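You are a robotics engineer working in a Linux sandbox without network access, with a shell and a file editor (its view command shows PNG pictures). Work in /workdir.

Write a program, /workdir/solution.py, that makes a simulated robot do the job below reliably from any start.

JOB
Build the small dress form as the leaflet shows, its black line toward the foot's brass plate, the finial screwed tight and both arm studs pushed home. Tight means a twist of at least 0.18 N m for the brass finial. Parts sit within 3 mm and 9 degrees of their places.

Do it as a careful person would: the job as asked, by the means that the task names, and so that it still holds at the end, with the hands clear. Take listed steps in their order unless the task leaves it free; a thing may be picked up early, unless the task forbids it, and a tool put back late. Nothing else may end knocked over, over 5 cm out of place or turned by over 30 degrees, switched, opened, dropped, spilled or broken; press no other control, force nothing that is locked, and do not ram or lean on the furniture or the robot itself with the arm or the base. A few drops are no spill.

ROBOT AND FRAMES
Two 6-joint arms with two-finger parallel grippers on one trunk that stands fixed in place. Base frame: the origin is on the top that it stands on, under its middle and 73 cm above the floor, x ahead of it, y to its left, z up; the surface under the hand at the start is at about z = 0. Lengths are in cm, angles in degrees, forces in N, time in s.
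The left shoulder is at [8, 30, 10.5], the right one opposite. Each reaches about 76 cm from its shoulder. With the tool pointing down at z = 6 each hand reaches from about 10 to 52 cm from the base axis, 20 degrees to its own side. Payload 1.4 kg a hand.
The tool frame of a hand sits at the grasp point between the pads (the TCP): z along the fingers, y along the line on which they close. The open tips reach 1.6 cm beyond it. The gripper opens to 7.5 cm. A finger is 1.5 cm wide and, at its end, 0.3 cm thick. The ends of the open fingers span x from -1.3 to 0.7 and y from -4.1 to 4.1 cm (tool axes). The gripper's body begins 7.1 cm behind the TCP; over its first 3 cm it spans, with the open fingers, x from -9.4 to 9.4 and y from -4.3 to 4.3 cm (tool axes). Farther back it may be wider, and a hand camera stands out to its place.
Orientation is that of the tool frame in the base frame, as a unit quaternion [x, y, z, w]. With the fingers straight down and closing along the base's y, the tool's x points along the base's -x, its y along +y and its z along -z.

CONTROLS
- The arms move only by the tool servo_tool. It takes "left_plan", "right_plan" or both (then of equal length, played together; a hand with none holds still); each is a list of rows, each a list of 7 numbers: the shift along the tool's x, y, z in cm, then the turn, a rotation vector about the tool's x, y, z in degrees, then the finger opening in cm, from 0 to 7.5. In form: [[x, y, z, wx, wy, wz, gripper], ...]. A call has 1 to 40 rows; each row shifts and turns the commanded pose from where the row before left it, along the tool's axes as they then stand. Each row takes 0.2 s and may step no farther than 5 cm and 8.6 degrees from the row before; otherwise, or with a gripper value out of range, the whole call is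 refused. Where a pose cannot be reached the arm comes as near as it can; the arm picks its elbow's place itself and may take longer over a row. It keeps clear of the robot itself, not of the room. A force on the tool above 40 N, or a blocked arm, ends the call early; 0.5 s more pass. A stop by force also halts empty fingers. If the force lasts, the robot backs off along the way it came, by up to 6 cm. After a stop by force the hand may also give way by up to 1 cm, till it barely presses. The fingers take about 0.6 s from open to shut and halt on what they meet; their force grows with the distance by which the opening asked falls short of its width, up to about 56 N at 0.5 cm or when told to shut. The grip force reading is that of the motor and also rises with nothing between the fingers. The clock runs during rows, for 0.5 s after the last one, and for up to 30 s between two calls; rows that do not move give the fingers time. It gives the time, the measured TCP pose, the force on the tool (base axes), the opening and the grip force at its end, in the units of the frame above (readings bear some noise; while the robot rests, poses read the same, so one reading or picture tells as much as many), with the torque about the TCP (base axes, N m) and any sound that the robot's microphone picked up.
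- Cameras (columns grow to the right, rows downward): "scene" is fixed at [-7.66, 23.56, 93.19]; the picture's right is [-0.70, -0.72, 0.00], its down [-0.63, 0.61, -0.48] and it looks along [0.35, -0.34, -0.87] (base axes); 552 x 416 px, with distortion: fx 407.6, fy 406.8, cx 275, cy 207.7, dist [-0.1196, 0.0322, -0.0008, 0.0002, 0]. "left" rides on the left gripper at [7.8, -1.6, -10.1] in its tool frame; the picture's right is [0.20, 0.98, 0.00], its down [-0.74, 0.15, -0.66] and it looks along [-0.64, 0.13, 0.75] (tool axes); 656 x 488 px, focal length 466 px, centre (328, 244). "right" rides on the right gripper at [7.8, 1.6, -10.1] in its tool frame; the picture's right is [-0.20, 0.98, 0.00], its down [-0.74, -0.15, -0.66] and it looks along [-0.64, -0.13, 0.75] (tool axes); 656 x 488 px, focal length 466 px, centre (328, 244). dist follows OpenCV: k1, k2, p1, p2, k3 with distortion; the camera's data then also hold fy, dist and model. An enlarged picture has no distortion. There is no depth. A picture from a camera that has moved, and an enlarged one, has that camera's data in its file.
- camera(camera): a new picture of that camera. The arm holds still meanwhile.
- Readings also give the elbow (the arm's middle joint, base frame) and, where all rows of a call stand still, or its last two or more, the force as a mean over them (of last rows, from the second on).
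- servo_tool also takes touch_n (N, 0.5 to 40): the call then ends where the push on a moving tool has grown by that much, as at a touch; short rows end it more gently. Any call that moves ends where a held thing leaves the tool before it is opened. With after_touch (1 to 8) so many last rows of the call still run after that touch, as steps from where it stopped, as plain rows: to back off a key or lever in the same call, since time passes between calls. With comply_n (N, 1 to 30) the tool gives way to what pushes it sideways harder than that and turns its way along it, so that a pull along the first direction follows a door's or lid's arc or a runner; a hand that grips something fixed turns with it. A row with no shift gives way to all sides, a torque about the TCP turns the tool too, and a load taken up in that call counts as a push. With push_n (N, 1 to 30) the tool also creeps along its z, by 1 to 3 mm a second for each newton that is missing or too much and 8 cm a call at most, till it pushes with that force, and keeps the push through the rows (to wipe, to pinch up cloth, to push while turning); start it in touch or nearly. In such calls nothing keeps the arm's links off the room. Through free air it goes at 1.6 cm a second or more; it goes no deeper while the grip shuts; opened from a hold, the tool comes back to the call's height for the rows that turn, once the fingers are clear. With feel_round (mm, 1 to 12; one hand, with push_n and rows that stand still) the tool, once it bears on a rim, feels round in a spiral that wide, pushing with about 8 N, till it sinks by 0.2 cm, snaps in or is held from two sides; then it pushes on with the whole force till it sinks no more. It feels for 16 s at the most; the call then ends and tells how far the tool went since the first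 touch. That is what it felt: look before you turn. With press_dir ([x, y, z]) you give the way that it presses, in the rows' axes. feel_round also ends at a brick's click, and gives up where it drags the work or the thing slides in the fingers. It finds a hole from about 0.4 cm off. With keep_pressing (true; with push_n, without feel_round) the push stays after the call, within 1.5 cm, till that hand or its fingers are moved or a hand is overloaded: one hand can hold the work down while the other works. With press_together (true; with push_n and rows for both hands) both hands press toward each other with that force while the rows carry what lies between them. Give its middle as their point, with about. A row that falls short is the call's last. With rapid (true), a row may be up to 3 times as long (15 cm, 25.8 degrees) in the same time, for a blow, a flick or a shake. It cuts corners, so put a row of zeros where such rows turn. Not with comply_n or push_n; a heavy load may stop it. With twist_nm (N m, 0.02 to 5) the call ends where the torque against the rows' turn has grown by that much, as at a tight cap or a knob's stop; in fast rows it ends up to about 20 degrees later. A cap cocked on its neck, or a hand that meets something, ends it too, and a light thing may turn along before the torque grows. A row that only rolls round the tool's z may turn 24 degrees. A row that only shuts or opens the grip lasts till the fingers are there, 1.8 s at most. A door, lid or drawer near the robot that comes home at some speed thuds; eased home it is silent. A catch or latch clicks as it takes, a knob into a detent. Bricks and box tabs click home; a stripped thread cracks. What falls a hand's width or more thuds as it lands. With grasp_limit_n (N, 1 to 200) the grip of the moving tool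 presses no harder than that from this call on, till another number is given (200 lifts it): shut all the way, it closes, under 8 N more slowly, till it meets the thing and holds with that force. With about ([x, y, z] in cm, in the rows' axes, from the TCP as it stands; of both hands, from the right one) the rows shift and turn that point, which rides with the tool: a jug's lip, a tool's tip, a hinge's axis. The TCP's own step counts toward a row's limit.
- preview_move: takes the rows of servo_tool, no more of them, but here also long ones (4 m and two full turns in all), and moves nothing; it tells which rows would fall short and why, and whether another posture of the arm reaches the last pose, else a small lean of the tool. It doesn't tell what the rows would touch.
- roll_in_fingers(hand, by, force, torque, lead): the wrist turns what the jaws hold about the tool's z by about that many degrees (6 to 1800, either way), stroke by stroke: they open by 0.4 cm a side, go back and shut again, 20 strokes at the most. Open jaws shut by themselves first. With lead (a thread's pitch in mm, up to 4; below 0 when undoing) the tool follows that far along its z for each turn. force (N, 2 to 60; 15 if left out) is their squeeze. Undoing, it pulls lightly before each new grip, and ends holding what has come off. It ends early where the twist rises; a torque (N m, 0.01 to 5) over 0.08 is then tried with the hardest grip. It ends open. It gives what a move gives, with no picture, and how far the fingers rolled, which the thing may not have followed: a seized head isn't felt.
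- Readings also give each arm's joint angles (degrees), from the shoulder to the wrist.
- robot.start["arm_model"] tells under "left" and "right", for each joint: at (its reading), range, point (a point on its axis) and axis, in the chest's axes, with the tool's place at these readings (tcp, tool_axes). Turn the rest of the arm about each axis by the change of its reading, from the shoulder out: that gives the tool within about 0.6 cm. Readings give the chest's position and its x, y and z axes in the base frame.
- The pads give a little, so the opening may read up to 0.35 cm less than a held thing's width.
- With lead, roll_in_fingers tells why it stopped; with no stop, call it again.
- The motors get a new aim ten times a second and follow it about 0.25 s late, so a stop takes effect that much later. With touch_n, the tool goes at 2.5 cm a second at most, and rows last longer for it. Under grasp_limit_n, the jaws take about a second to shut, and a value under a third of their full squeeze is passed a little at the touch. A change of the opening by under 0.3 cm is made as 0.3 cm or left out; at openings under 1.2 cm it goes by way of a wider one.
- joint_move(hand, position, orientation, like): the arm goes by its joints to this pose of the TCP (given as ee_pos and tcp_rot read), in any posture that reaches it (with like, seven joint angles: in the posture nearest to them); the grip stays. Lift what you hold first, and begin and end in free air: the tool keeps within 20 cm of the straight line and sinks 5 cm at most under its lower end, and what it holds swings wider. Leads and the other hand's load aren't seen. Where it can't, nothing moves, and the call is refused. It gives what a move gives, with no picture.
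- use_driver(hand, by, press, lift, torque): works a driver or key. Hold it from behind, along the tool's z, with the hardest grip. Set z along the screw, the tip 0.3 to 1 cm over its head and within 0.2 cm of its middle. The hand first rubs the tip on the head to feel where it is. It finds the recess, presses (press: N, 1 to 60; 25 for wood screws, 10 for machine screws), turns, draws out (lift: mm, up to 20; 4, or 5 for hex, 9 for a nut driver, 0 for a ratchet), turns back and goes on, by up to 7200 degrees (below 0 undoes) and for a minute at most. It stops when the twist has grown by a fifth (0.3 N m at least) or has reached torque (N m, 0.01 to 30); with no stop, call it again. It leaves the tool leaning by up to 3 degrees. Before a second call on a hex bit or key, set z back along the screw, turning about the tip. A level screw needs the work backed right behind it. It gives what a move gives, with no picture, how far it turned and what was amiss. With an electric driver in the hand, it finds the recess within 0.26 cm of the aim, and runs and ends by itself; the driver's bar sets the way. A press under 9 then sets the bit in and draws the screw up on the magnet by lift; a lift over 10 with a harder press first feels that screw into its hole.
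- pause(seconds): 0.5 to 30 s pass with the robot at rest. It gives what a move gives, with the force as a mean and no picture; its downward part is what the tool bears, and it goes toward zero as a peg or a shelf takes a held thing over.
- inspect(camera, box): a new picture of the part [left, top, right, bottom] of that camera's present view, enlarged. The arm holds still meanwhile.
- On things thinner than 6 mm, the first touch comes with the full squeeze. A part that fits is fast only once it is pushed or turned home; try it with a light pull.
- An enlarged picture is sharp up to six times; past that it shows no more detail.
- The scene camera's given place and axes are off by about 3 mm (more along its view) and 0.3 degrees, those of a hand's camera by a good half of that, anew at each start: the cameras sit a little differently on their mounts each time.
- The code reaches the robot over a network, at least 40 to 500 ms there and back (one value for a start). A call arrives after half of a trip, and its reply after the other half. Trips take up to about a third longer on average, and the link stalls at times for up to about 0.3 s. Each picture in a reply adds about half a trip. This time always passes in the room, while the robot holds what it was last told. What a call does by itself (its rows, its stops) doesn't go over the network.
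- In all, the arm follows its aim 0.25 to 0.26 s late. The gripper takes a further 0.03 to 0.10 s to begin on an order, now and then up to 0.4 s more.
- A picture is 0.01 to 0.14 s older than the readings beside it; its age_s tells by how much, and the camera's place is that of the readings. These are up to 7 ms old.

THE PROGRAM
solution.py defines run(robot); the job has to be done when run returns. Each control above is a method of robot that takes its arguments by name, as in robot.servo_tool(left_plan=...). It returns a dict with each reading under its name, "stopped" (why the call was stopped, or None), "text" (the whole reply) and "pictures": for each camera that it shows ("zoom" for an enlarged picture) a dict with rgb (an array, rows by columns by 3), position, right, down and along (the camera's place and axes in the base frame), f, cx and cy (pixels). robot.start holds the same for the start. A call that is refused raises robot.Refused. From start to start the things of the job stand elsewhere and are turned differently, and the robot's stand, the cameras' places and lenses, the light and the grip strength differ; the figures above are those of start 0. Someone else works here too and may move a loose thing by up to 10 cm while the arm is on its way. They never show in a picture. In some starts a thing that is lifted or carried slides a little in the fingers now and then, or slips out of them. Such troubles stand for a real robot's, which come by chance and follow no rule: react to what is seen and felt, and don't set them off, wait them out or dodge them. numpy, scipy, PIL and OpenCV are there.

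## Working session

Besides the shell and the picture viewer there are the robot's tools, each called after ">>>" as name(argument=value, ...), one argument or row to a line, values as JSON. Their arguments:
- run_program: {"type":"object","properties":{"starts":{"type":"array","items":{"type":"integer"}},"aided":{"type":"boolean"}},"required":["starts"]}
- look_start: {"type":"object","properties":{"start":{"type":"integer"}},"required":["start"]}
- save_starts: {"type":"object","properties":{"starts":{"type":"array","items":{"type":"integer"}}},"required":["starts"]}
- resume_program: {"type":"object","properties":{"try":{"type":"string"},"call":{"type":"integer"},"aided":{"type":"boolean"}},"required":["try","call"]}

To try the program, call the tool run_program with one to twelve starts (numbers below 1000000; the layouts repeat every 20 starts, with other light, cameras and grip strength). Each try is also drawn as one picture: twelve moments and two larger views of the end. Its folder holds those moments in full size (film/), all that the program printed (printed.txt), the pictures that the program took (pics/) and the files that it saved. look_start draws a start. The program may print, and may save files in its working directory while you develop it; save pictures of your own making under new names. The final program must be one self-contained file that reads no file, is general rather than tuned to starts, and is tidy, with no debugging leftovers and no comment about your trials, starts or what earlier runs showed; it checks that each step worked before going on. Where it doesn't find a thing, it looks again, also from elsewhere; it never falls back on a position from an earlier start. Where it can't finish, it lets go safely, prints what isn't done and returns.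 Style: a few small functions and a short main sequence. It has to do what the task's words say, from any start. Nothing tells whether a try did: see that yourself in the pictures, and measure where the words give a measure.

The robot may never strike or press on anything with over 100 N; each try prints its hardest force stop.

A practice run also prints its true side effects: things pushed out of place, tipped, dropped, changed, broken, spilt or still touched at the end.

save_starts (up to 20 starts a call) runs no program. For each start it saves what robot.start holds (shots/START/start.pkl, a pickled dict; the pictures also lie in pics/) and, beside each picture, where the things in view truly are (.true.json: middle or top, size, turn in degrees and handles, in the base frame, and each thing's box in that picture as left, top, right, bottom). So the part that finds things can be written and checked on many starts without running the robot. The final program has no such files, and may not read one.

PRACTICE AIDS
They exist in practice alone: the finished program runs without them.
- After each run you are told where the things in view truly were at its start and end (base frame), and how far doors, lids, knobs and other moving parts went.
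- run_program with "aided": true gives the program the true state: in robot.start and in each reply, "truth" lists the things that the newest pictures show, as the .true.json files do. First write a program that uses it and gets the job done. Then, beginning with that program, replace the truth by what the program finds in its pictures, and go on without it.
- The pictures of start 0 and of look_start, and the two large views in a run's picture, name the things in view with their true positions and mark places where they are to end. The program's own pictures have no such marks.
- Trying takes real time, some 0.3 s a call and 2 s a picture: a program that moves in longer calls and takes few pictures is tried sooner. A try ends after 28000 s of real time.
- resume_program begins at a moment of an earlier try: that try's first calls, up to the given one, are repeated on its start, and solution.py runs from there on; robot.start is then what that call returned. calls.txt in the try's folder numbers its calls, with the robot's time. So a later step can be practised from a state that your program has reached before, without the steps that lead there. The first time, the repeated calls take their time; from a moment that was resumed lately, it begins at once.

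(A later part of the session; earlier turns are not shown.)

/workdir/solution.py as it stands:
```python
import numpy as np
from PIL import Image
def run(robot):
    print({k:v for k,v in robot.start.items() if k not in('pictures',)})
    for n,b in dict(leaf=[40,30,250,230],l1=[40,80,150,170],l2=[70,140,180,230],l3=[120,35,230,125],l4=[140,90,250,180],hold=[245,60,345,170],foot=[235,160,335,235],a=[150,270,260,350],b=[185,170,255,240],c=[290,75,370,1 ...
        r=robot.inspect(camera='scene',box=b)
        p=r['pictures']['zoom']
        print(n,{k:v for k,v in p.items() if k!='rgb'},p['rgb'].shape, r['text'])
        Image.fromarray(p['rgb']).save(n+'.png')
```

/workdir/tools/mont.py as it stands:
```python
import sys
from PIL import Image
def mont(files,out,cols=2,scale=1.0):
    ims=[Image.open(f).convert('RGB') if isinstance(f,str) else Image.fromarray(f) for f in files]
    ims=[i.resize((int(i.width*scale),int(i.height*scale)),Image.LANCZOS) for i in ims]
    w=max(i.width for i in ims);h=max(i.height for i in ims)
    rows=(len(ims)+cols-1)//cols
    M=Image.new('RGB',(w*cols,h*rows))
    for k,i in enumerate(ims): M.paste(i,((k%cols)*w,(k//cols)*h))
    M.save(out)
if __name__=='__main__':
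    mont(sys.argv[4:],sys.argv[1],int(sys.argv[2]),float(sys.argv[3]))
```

View /workdir/v/m1.png

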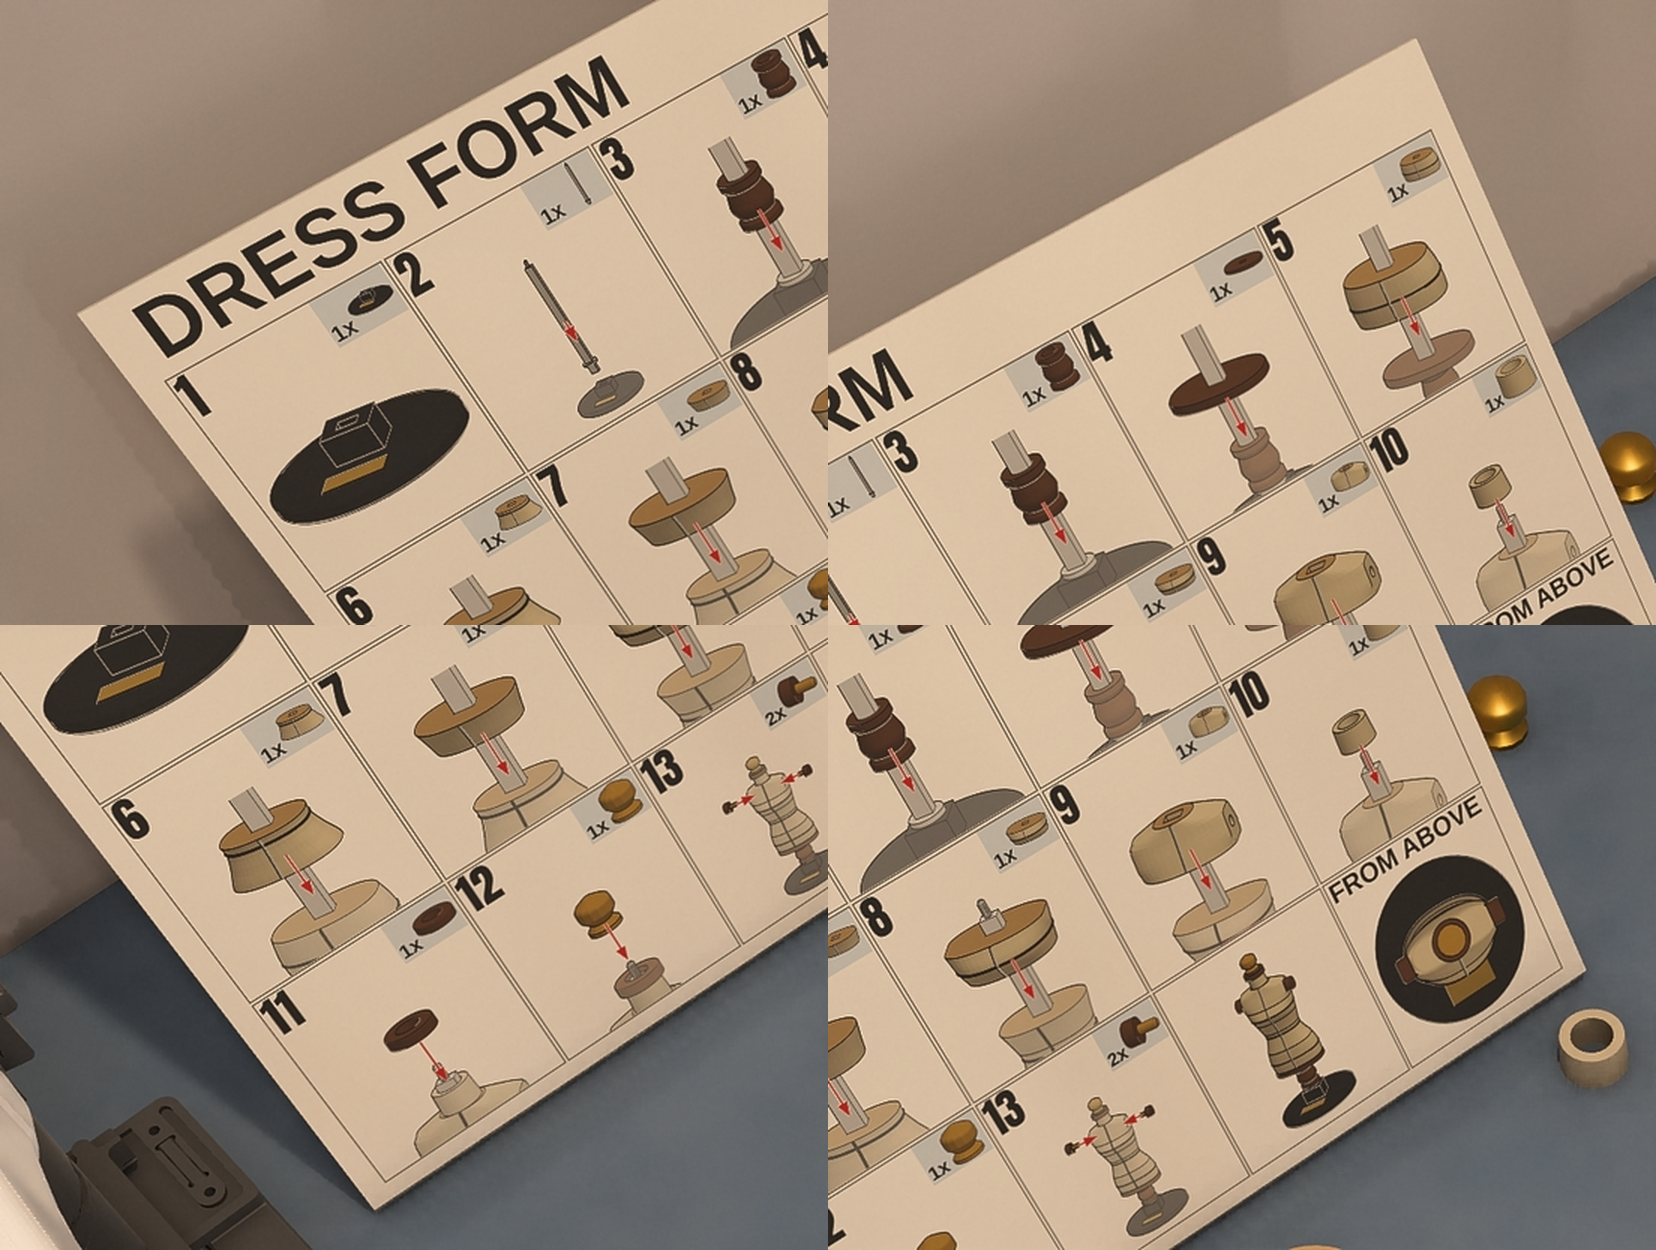

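View /workdir/v/m2.png

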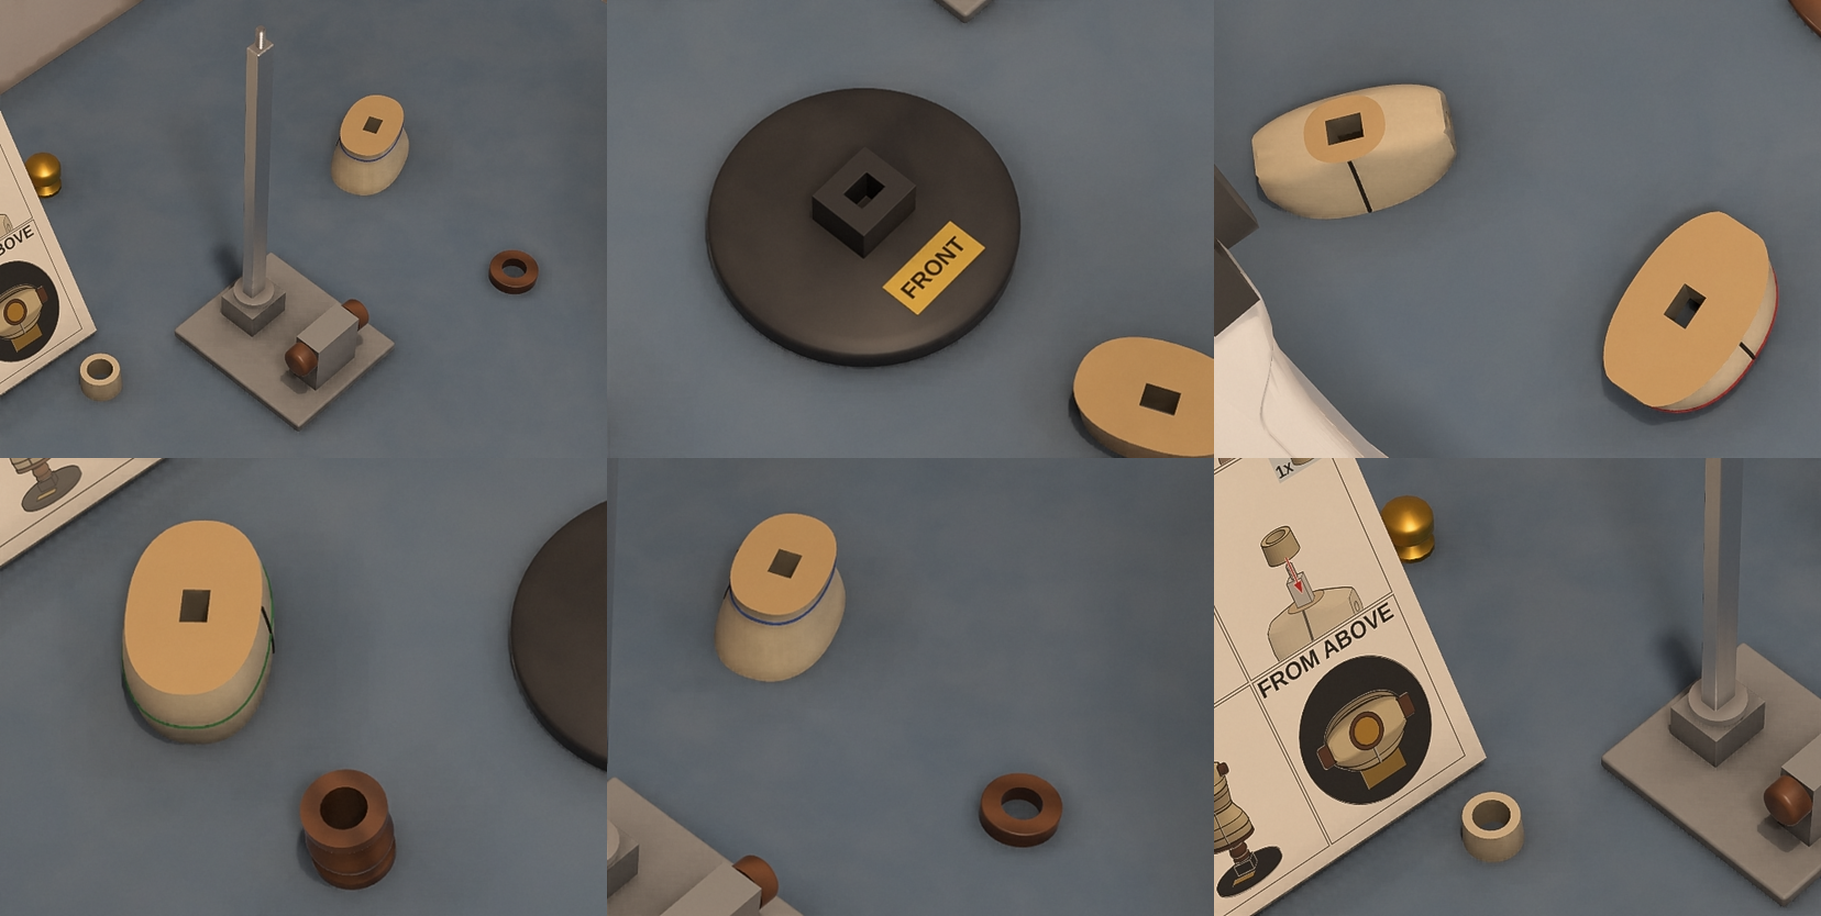

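```bash
cd /workdir; python3 tools/mont.py v/m1.png 4 0.9 $(for i in 0 1 2 3 4 5 6 7 8 9 10 11; do echo shots/$i/pics/000_scene.png; done); python3 tools/mont.py v/m2.png 4 0.9 $(for i in 12 13 14 15 16 17 18 19; do echo shots/$i/pics/000_scene.png; done)
python3 - <<'E'
import json,pickle,numpy as np
T={}
for s in range(20):
    t=json.load(open(f'shots/{s}/pics/000_scene.true.json'))['things']
    st=pickle.load(open(f'shots/{s}/start.pkl','rb'))
    p=st['pictures']['scene']
    print(s,len(t),st['left_ee_pos'],st['right_ee_pos'],st['chest position'],p['position'],p['along'],p['f'],p['rgb'].shape, st['pictures']['left']['f'],st['pictures']['left']['rgb'].shape)
    for o in t: T.setdefault(o['name'],[]).append((s,o))
for n,l in T.items():
    print(n,len(l),set(tuple(o['size']) for s,o in l), set(o['tilt'] for s,o in l))
    print('   ',' '.join(f"{s}:({o['centre'][0]:.0f},{o['centre'][1]:.0f},{o['yaw']:.0f})" for s,o in l))
E
```

```text
0 16 [39.66, 29.56, 12.25] [19.06, -62.18, 12.28] [0.01, 0.0, 10.5] [-7.66 23.56 93.19] [ 0.3477 -0.3373 -0.8748] 407.6 (416, 552, 3) 466.3 (488, 656, 3)
1 14 [39.73, 29.61, 12.8] [39.63, -29.57, 12.46] [0.02, 0.01, 10.51] [ 5.17 57.03 89.42] [ 0.1915 -0.5315 -0.8251] 343.8 (416, 552, 3) 466.3 (488, 656, 3)
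2 16 [39.6, 29.52, 12.15] [38.79, -22.14, 12.47] [0.01, 0.0, 10.5] [ -9.9  -38.99 135.1 ] [ 0.2683  0.1698 -0.9483] 500.4 (416, 552, 3) 466.3 (488, 656, 3)
3 16 [39.67, 29.54, 12.93] [39.6, -29.56, 12.44] [0.01, 0.0, 10.5] [-47.7  -65.57  90.58] [ 0.5718  0.5784 -0.5818] 500.4 (416, 552, 3) 466.3 (488, 656, 3)
4 15 [39.67, 29.61, 12.94] [19.16, -62.17, 12.84] [0.0, 0.0, 10.48] [-18.24  27.89  90.94] [ 0.5133 -0.3974 -0.7606] 405.0 (416, 552, 3) 466.3 (488, 656, 3)
5 15 [39.73, 29.49, 12.78] [39.69, -29.52, 12.46] [-0.0, 0.0, 10.5] [-28.15 -46.61  87.83] [ 0.4995  0.4394 -0.7466] 467.3 (416, 552, 3) 466.3 (488, 656, 3)
6 15 [39.61, 29.57, 12.02] [39.67, -29.6, 12.4] [0.0, -0.01, 10.49] [-74.55 -96.24 113.48] [ 0.572   0.5859 -0.574 ] 500.4 (416, 552, 3) 466.3 (488, 656, 3)
7 15 [39.59, 29.54, 12.18] [39.8, -29.57, 12.43] [0.01, -0.01, 10.51] [-21.29 -33.87  92.79] [ 0.3688  0.4399 -0.8188] 474.5 (416, 552, 3) 466.3 (488, 656, 3)
8 16 [39.66, 29.5, 12.75] [38.75, -22.13, 12.41] [-0.01, 0.0, 10.5] [ -7.81 -15.43 143.26] [ 0.2397  0.0244 -0.9706] 500.4 (416, 552, 3) 466.3 (488, 656, 3)
9 14 [39.36, 29.58, 11.95] [19.53, -62.38, 12.28] [-0.01, 0.02, 10.5] [-24.63  82.75  94.67] [ 0.3694 -0.6806 -0.6328] 500.4 (416, 552, 3) 466.3 (488, 656, 3)
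10 16 [39.61, 29.54, 12.35] [29.74, -24.37, 12.69] [0.0, -0.01, 10.51] [ -2.76  10.77 102.6 ] [ 0.3744  0.0389 -0.9265] 471.3 (416, 552, 3) 466.3 (488, 656, 3)
11 15 [39.78, 29.54, 10.82] [39.72, -29.77, 12.43] [-0.0, 0.0, 10.49] [-74.14 -91.74 107.66] [ 0.5888  0.5958 -0.5462] 500.4 (416, 552, 3) 466.3 (488, 656, 3)
12 16 [39.33, 29.53, 12.1] [39.7, -29.55, 12.39] [-0.0, -0.0, 10.51] [ -6.84 -32.76  91.29] [ 0.3572  0.4346 -0.8268] 464.7 (416, 552, 3) 466.3 (488, 656, 3)
13 15 [39.58, 29.55, 12.32] [39.76, -30.17, 12.59] [0.0, -0.0, 10.49] [ -53.53 -102.77  134.08] [ 0.4495  0.5528 -0.7017] 500.4 (416, 552, 3) 466.3 (488, 656, 3)
14 15 [39.62, 29.54, 12.21] [39.78, -29.53, 12.51] [0.01, 0.01, 10.51] [-49.34  64.28 100.6 ] [ 0.5846 -0.467  -0.6634] 500.4 (416, 552, 3) 466.3 (488, 656, 3)
15 16 [39.74, 29.5, 12.16] [39.87, -29.74, 12.45] [-0.01, 0.0, 10.5] [  8.49  -2.97 105.78] [ 0.1732 -0.0033 -0.9849] 343.1 (416, 552, 3) 466.3 (488, 656, 3)
16 14 [39.84, 29.52, 12.09] [16.33, -54.09, 12.34] [-0.02, 0.01, 10.5] [-13.3   64.29 113.73] [ 0.2936 -0.5973 -0.7463] 500.4 (416, 552, 3) 466.3 (488, 656, 3)
17 15 [39.27, 29.58, 12.22] [39.75, -29.89, 12.45] [-0.01, -0.0, 10.49] [-53.07 -88.78  88.03] [ 0.6076  0.55   -0.573 ] 500.4 (416, 552, 3) 466.3 (488, 656, 3)
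18 16 [39.64, 29.54, 12.2] [39.31, -29.55, 12.6] [0.01, 0.01, 10.49] [-23.34  60.57 117.45] [ 0.3905 -0.4895 -0.7797] 496.0 (416, 552, 3) 466.3 (488, 656, 3)
19 15 [39.66, 29.47, 12.79] [39.25, -29.73, 13.09] [0.01, -0.0, 10.52] [-19.23  35.91  94.55] [ 0.3891 -0.3945 -0.8325] 438.5 (416, 552, 3) 466.3 (488, 656, 3)
black foot 20 {(13.6, 13.6, 3.4)} {0}
    0:(31,-15,-86) 1:(24,-0,37) 2:(34,-14,-91) 3:(36,11,-177) 4:(32,-12,0) 5:(25,0,162) 6:(33,13,-73) 7:(35,9,178) 8:(33,-7,-172) 9:(39,-12,95) 10:(44,11,-153) 11:(36,17,-89) 12:(35,15,12) 13:(22,-2,-77) 14:(33,-5,-88) 15:(21,-7,-151) 16:(32,-13,92) 17:(38,-6,-106) 18:(18,-8,-122) 19:(40,2,109)
column 20 {(2.8, 2.8, 25.3)} {0}
    0:(45,-30,-88) 1:(37,-18,-94) 2:(46,-37,-109) 3:(47,-6,-88) 4:(41,-32,-104) 5:(36,-17,-80) 6:(32,-12,-90) 7:(42,-5,-85) 8:(45,-33,-107) 9:(38,-33,-107) 10:(29,-5,-135) 11:(47,-5,-98) 12:(34,-7,-125) 13:(33,-24,-94) 14:(40,-20,-87) 15:(38,-25,-86) 16:(37,-39,-86) 17:(36,-27,-108) 18:(44,-16,-63) 19:(37,-23,-69)
turned stem 20 {(3.3, 3.3, 3.8)} {0}
    0:(33,1,-143) 1:(19,-41,47) 2:(23,-19,-11) 3:(10,-2,114) 4:(24,-38,118) 5:(29,-32,-159) 6:(36,0,169) 7:(33,29,-134) 8:(55,-42,-67) 9:(18,-52,-29) 10:(9,5,-72) 11:(27,-25,-101) 12:(44,-9,-120) 13:(55,-36,54) 14:(50,-46,169) 15:(27,13,-149) 16:(35,-65,125) 17:(47,-23,-77) 18:(32,0,105) 19:(32,-49,171)
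hem plate 20 {(8.8, 5.8, 0.8)} {0}
    0:(18,1,5) 1:(25,28,-61) 2:(21,5,-163) 3:(16,22,-102) 4:(14,-2,-63) 5:(32,21,53) 6:(11,11,-137) 7:(4,15,164) 8:(48,22,-115) 9:(15,-7,65) 10:(33,23,47) 11:(22,17,108) 12:(27,36,-135) 13:(14,15,-7) 14:(46,1,-75) 15:(14,13,-117) 16:(21,-41,121) 17:(17,-8,-35) 18:(27,14,-95) 19:(19,-14,102)
hip section 20 {(8.7, 5.8, 3.6)} {0}
    0:(44,-1,-45) 1:(40,23,55) 2:(48,21,103) 3:(28,44,77) 4:(47,5,61) 5:(48,39,-56) 6:(52,43,142) 7:(22,19,-98) 8:(35,28,89) 9:(50,22,100) 10:(42,33,-53) 11:(49,53,-162) 12:(46,50,-153) 13:(38,32,-140) 14:(18,8,143) 15:(46,23,-112) 16:(15,-18,163) 17:(52,36,86) 18:(43,33,95) 19:(49,30,-163)
waist section 19 {(8.0, 5.3, 3.2)} {0}
    0:(50,-48,113) 1:(41,-47,-55) 2:(11,-48,57) 3:(40,-20,-34) 4:(44,-47,-129) 5:(43,-29,-1) 6:(14,-14,105) 8:(23,-50,20) 9:(42,-51,-144) 10:(18,-12,42) 11:(48,-22,171) 12:(60,-19,-76) 13:(29,-45,-148) 14:(31,-36,-107) 15:(22,-35,-77) 16:(5,-51,141) 17:(41,-42,-106) 18:(17,-26,-27) 19:(56,-44,175)
rib section 20 {(7.2, 5.0, 2.0)} {0}
    0:(16,-17,27) 1:(38,-3,-101) 2:(21,-5,-20) 3:(42,26,43) 4:(47,-12,152) 5:(16,14,43) 6:(48,13,-12) 7:(23,-1,-87) 8:(16,-4,124) 9:(10,8,-59) 10:(25,14,-18) 11:(20,36,61) 12:(41,30,76) 13:(46,-17,-110) 14:(14,21,-47) 15:(48,-3,73) 16:(38,-26,-126) 17:(28,14,-175) 18:(45,2,-45) 19:(16,20,-15)
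bust section 20 {(8.0, 5.6, 2.6)} {0}
    0:(13,16,-77) 1:(25,40,-142) 2:(31,13,84) 3:(13,44,-98) 4:(28,2,160) 5:(44,25,-170) 6:(18,23,-52) 7:(25,40,33) 8:(14,17,-91) 9:(38,14,167) 10:(30,51,-95) 11:(34,40,-23) 12:(10,46,-166) 13:(18,33,156) 14:(15,-11,-165) 15:(23,37,62) 16:(23,13,145) 17:(14,15,-129) 18:(29,34,-20) 19:(32,23,163)
shoulder section 19 {(8.0, 5.1, 3.4)} {0}
    0:(28,21,-120) 2:(34,2,15) 3:(42,51,-34) 4:(36,12,-5) 5:(24,36,167) 6:(28,36,-163) 7:(36,38,48) 8:(32,15,107) 9:(37,26,-42) 10:(60,21,-22) 11:(46,42,97) 12:(23,48,-140) 13:(38,-0,-45) 14:(38,24,112) 15:(40,13,-4) 16:(38,1,60) 17:(39,22,-74) 18:(45,20,58) 19:(44,17,-106)
neck section 20 {(2.7, 2.7, 1.7)} {0}
    0:(48,-19,86) 1:(30,-34,-107) 2:(32,-51,29) 3:(46,12,178) 4:(59,-46,167) 5:(10,-1,43) 6:(42,-17,-55) 7:(33,-18,18) 8:(39,-20,-27) 9:(19,-24,145) 10:(39,-3,108) 11:(24,-13,89) 12:(30,-17,-128) 13:(15,-15,69) 14:(51,-40,-14) 15:(39,4,-74) 16:(36,-52,-48) 17:(48,-46,139) 18:(38,-49,-133) 19:(26,-5,107)
neck plate 19 {(3.3, 3.3, 0.8)} {0}
    0:(34,-47,-144) 1:(64,-34,-150) 2:(23,-28,140) 3:(16,3,-87) 5:(26,-41,64) 6:(33,-32,100) 7:(26,-12,-130) 8:(44,-52,-15) 9:(16,-38,-73) 10:(16,1,-1) 11:(26,-3,-57) 12:(17,2,-129) 13:(42,-34,83) 14:(22,-21,22) 15:(48,-21,-15) 16:(42,-49,62) 17:(22,-47,80) 18:(36,-36,-23) 19:(46,-26,65)
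arm stud 30 {(2.1, 2.1, 2.8)} {93}
    0:(38,-29,92) 0:(38,-32,92) 1:(30,-16,86) 2:(41,-33,71) 2:(40,-36,71) 3:(40,-4,92) 3:(40,-8,92) 4:(34,-29,78) 4:(34,-32,76) 5:(29,-16,99) 6:(25,-14,90) 7:(35,-4,95) 7:(36,-7,95) 8:(39,-30,73) 8:(38,-33,73) 9:(32,-29,73) 10:(26,1,45) 10:(23,-2,45) 11:(40,-6,82) 12:(30,-2,55) 12:(28,-5,55) 13:(26,-26,86) 14:(33,-19,93) 15:(31,-23,94) 15:(31,-27,94) 16:(30,-38,94) 17:(29,-27,72) 18:(38,-17,117) 18:(39,-20,117) 19:(30,-24,111)
brass finial 20 {(2.7, 2.7, 2.7)} {0}
    0:(64,-28,100) 1:(18,-20,10) 2:(44,-47,-173) 3:(34,-4,16) 4:(52,-32,-81) 5:(40,-39,172) 6:(41,-3,65) 7:(50,-19,76) 8:(65,-40,-178) 9:(29,-48,-146) 10:(32,-21,-42) 11:(24,7,-129) 12:(20,-17,-141) 13:(43,-28,24) 14:(21,-34,95) 15:(34,-5,-60) 16:(44,-39,120) 17:(50,-12,-29) 18:(59,-38,146) 19:(46,-11,-31)
dress form leaflet 18 {(42.0, 19.3, 26.5)} {0}
    0:(62,-1,-93) 1:(64,-4,-89) 2:(64,-16,-91) 3:(62,21,-94) 4:(64,-8,-90) 5:(63,2,-93) 6:(64,11,-91) 7:(59,9,-91) 8:(64,-13,-91) 10:(59,-4,-136) 11:(63,19,-90) 12:(64,15,-89) 13:(62,8,-90) 14:(64,-1,-90) 15:(64,-4,-90) 17:(64,-5,-90) 18:(63,1,-91) 19:(64,-8,-90)
parts holder 20 {(10.0, 12.0, 5.0)} {0}
    0:(42,-30,-88) 1:(34,-18,-94) 2:(44,-36,-109) 3:(44,-6,-88) 4:(38,-32,-104) 5:(33,-18,-80) 6:(29,-12,-90) 7:(39,-5,-85) 8:(42,-32,-107) 9:(35,-32,-107) 10:(27,-3,-135) 11:(44,-5,-98) 12:(32,-6,-125) 13:(30,-24,-94) 14:(37,-21,-87) 15:(35,-25,-86) 16:(34,-40,-86) 17:(34,-26,-108) 18:(42,-17,-63) 19:(34,-24,-69)
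```

View /workdir/v/m1.png

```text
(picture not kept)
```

View /workdir/v/m2.png

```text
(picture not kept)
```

```bash
cd /workdir; mkdir -p src
python3 - <<'E'
import pickle,numpy as np
from scipy.spatial.transform import Rotation as Ro
np.set_printoptions(precision=3,suppress=True)
out={'left':[],'right':[]}
for s in range(20):
    st=pickle.load(open(f'shots/{s}/start.pkl','rb'))
    for h in out:
        m=st['arm_model'][h]
        P=np.array(m['point'])+st['chest position'];A=np.array(m['axis']);tcp=np.array(m['tcp'])+st['chest position'];R=np.array(m['tool_axes']).T
        tgt=[0,0,0,90,90,90,0]
        for j in [0,1,3,4,5,6]:
            r=Ro.from_rotvec(A[j]/np.linalg.norm(A[j])*np.radians(tgt[j]-m['at'][j])).as_matrix()
            c=P[j].copy()
            P[j+1:]=(P[j+1:]-c)@r.T+c;A[j+1:]=A[j+1:]@r.T;tcp=r@(tcp-c)+c;R=r@R
        out[h].append(np.vstack([P,A,tcp,R]))
for h in out:
    o=np.array(out[h]);print(h);print(np.hstack([o.mean(0),o.std(0)]))
E
```

```text
left
[[ 6.002 30.002  6.41   0.01   0.007  0.009]
 [ 8.002 29.999 10.5    0.01   0.007  0.009]
 [ 8.002 29.999 10.5    0.01   0.007  0.009]
 [ 8.    29.998 36.902  0.01   0.008  0.011]
 [32.501 29.998 42.903  0.01   0.008  0.01 ]
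 [36.45  30.    35.503  0.01   0.008  0.011]
 [32.501 30.    31.973  0.009  0.007  0.01 ]
 [ 0.     0.    -1.     0.     0.     0.   ]
 [ 0.     1.     0.     0.     0.     0.   ]
 [ 0.     0.     0.     0.     0.     0.   ]
 [ 0.     1.    -0.     0.     0.     0.   ]
 [ 0.     1.     0.     0.     0.     0.   ]
 [ 1.    -0.     0.     0.     0.     0.   ]
 [-0.    -0.     1.     0.     0.     0.   ]
 [28.101 30.001 18.873  0.01   0.008  0.01 ]
 [-1.     0.     0.     0.     0.     0.   ]
 [ 0.     1.     0.     0.     0.     0.   ]
 [ 0.    -0.    -1.     0.     0.     0.   ]]
right
[[  6.002 -29.998   6.41    0.01    0.007   0.009]
 [  8.002 -29.996  10.5     0.009   0.007   0.009]
 [  8.002 -29.996  10.5     0.009   0.007   0.009]
 [  8.    -29.995  36.903   0.009   0.008   0.009]
 [ 32.5   -29.996  42.902   0.01    0.008   0.01 ]
 [ 36.452 -29.998  35.501   0.01    0.009   0.009]
 [ 32.502 -29.999  31.973   0.01    0.007   0.01 ]
 [  0.      0.      1.      0.      0.      0.   ]
 [  0.      1.      0.      0.      0.      0.   ]
 [  0.      0.      0.      0.      0.      0.   ]
 [  0.      1.     -0.      0.      0.      0.   ]
 [  0.      1.     -0.      0.      0.      0.   ]
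 [ -1.      0.      0.      0.      0.      0.   ]
 [ -0.     -0.     -1.      0.      0.      0.   ]
 [ 28.1   -29.998  18.872   0.01    0.008   0.01 ]
 [ -1.      0.     -0.      0.      0.      0.   ]
 [  0.      1.     -0.      0.      0.      0.   ]
 [  0.     -0.     -1.      0.      0.      0.   ]]
```

```bash
cd /workdir; cat > src/kin.py <<'E'
import cv2
import numpy as np
from scipy.spatial.transform import Rotation

BASE = {"left": np.array([6.0, 30.0, 10.5]), "right": np.array([6.0, -30.0, 10.5])}
UPPER, FORE, FORE_BEND, WRIST = 26.4, np.hypot(24.5, 6.0), np.degrees(np.arctan2(6.0, 24.5)), 7.4
TOOL = np.array([4.4, 0.0, 16.63])
Q_LOW = np.array([-148.0, -88, 2, -88, -88, -118])
Q_HIGH = np.array([148.0, 118, 175, 88, 88, 118])


def rot(axis, degrees):
    """Rotation matrices about x (0), y (1) or z (2); degrees may be an array."""
    a = np.radians(degrees)
    m = np.zeros(np.shape(a) + (3, 3))
    i, j = (axis + 1) % 3, (axis + 2) % 3
    m[..., axis, axis] = 1
    m[..., i, i] = m[..., j, j] = np.cos(a)
    m[..., j, i] = np.sin(a)
    m[..., i, j] = -np.sin(a)
    return m


def pose(position=(0, 0, 0), rotation=np.eye(3)):
    shape = np.broadcast_shapes(np.shape(position)[:-1], np.shape(rotation)[:-2])
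    m = np.zeros(shape + (4, 4))
    m[..., :3, :3], m[..., :3, 3], m[..., 3, 3] = rotation, position, 1
    return m


def inv(m):
    return np.linalg.inv(m)


def rotvec(rotation):
    return Rotation.from_matrix(rotation[..., :3, :3]).as_rotvec(degrees=True)


def turn(vector):
    return Rotation.from_rotvec(vector, degrees=True).as_matrix()


def chain(hand, q):
    """Shoulder, elbow, wrist and hand joint places and the tool pose for joint angles q."""
    q = np.asarray(q, float)
    r = rot(2, q[..., 0])
    shoulder = BASE[hand] + r @ [2.0, 0, 0]
    r = r @ rot(1, q[..., 1])
    elbow = shoulder + r @ [0, 0, UPPER]
    r = r @ rot(1, q[..., 2])
    wrist = elbow + r @ [-6.0, 0, 24.5]
    r = r @ rot(1, q[..., 3])
    root = wrist + r @ [0, 0, WRIST]
    r = r @ rot(0, q[..., 4]) @ rot(2, q[..., 5])
    return shoulder, elbow, wrist, root, pose(root + r @ TOOL, r)


def forward(hand, q):
    return chain(hand, q)[4]


def inverse(hand, tool):
    """Joint angles for tool poses, and their room to the nearest limit in degrees."""
    r = tool[..., :3, :3]
    root = tool[..., :3, 3] - r @ TOOL - BASE[hand]
    yaw = np.degrees(np.arctan2(root[..., 1], root[..., 0]))
    r = rot(2, -yaw) @ r
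    side = np.degrees(np.arcsin(np.clip(-r[..., 1, 2], -1, 1)))
    pitch = np.arctan2(r[..., 0, 2], r[..., 2, 2])
    pitch = (pitch + np.pi / 4) % (2 * np.pi) - np.pi / 4
    roll = np.degrees(np.arctan2(r[..., 1, 0], r[..., 1, 1]))
    out = np.hypot(root[..., 0], root[..., 1]) - 2.0 - WRIST * np.sin(pitch)
    up = root[..., 2] - WRIST * np.cos(pitch)
    cosine = (out**2 + up**2 - UPPER**2 - FORE**2) / (2 * UPPER * FORE)
    bend = np.arccos(np.clip(cosine, -1, 1))
    shoulder = np.degrees(np.arctan2(out, up) - np.arctan2(FORE * np.sin(bend), UPPER + FORE * np.cos(bend)))
    elbow = np.degrees(bend) + FORE_BEND
    q = np.stack([yaw, shoulder, elbow, np.degrees(pitch) - shoulder - elbow, side, roll], -1)
    room = np.minimum(q - Q_LOW, Q_HIGH - q).min(-1)
    return q, np.minimum(room, (0.95 - cosine) * 100)
E
cat > src/e0.py <<'E'
import pickle
from PIL import Image
np.set_printoptions(precision=2,suppress=True,linewidth=200)
LOG=[]
def measured(r,h): return pose(r[h+'_ee_pos'],Rotation.from_quat(r[h+'_tcp_rot']).as_matrix())
def myq(r,h):
    a=r[h+'_joint angles']; s=-1 if h=='left' else 1
    return np.array([s*a[0],a[1],a[3],a[4],s*(a[5]-90),s*a[6]])
class Arm:
    def __init__(s,robot,h):
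        s.robot,s.h=robot,h; s.r=robot.start; s.cmd=measured(s.r,h); s.grip=s.r[h+'_grip_width']
    @property
    def T(s): return measured(s.r,s.h)
    def rows(s,poses,start):
        rows=[];a=start
        for b in poses:
            d=inv(a)@b; rows.append([*map(float,d[:3,3]),*map(float,rotvec(d)),float(s.grip)]);a=b
        return rows
    def play(s,poses,**kw):
        for i in range(0,len(poses),40):
            s.r=s.robot.servo_tool(**{s.h+'_plan':s.rows(poses[i:i+40],s.cmd)},**kw); s.cmd=poses[i:i+40][-1]
            if s.r['stopped']: print('STOP',s.r['stopped']);break
        return s.r
    def joint(s,T,step=5):
        q0,_=inverse(s.h,s.cmd);q1,m=inverse(s.h,T)
        if m<0: print('UNREACH',q1,m)
        n=int(max(np.linalg.norm(q1-q0)/step*1.3,1))+1
        return s.play(list(forward(s.h,q0+(q1-q0)*np.linspace(0,1,n+1)[1:,None])))
    def line(s,T,step=2,**kw):
        d=inv(s.cmd)@T;w=rotvec(d);n=int(max(np.linalg.norm(d[:3,3])/step,np.linalg.norm(w)/6))+1
        return s.play([s.cmd@pose(d[:3,3]*t,turn(w*t)) for t in np.linspace(0,1,n+1)[1:]],**kw)
    def jaws(s,g,**kw):
        s.grip=g; return s.play([s.cmd],**kw)
    def show(s,tag=''):
        T=s.T; print(tag,s.h,'t',s.r['t'],'pos',T[:3,3],'err',T[:3,3]-s.cmd[:3,3],rotvec(T@inv(s.cmd)),'F',s.r[s.h+'_contact_force'],'w',s.r[s.h+'_grip_width'],'q',myq(s.r,s.h))
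def tool(p,head,tilt,roll=0):
    return pose(p,rot(2,head)@rot(1,180-tilt)@rot(2,roll))
def proj(c,P):
    d=np.asarray(P,float)-c['position'];z=d@c['along'];x=d@c['right']/z;y=d@c['down']/z
    if 'dist' in c:
        k=c['dist'];r2=x*x+y*y;g=1+k[0]*r2+k[1]*r2*r2;x,y=x*g,y*g
    return np.stack([c['cx']+c['f']*x,c['cy']+c.get('fy',c['f'])*y],-1),z
def snap(robot,name,cam,box=None,**extra):
    r=robot.camera(camera=cam) if box is None else robot.inspect(camera=cam,box=[int(b) for b in box])
    p=r['pictures'][cam if box is None else 'zoom']
    Image.fromarray(p['rgb']).save(name+'.png')
    pickle.dump(dict(cam={k:v for k,v in p.items() if k!='rgb'},r={k:v for k,v in r.items() if k!='pictures'},**extra),open(name+'.pkl','wb'))
    return r
def scene_at(robot,name,P,size,**extra):
    c=robot.start['pictures']['scene'];u,z=proj(c,P);h=size*c['f']/z/2
    return snap(robot,name,'scene',np.clip([u[0]-h*1.33,u[1]-h,u[0]+h*1.33,u[1]+h],0,[552,416,552,416]),**extra)
E
cat > src/x1.py <<'E'
def run(robot):
    L=Arm(robot,'left');R=Arm(robot,'right')
    for a in (L,R): print(myq(a.r,a.h),inverse(a.h,a.T))
    r=L.line(pose([0,0,3])@L.cmd);print(r['text'],r.keys(),r['pictures'].keys());L.show()
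    for i in range(3): L.play([L.cmd]);L.show('still')
    for i in range(3):
        L.line(pose([2,0,0])@L.cmd);L.show('+')
        L.line(pose([-2,0,0])@L.cmd);L.show('-')
    R.joint(tool([30,-55,40],-30,80));R.show()
    L.joint(tool([45,20,38],0,90));L.show()
    # right camera looks at left gripper from the side
    for k,(roll,g) in enumerate([(0,7.5),(90,7.5),(-90,7.5),(-90,3),(-90,0)]):
        if k==0:
            R.joint(tool([36,-12,42],90,49));R.show()
        L.grip=g
        L.joint(tool([45,20,38],0,90,roll));L.show()
        r=snap(robot,f'r{k}','right',L=L.T,R=R.T)
        scene_at(robot,f's{k}',(L.T@[-2,0,-8,1])[:3],26,L=L.T,R=R.T)
    print(r['text'],r.keys())
    snap(robot,'all','scene')
E
cat src/kin.py src/e0.py src/x1.py > solution.py
```

```text
(no output)
```

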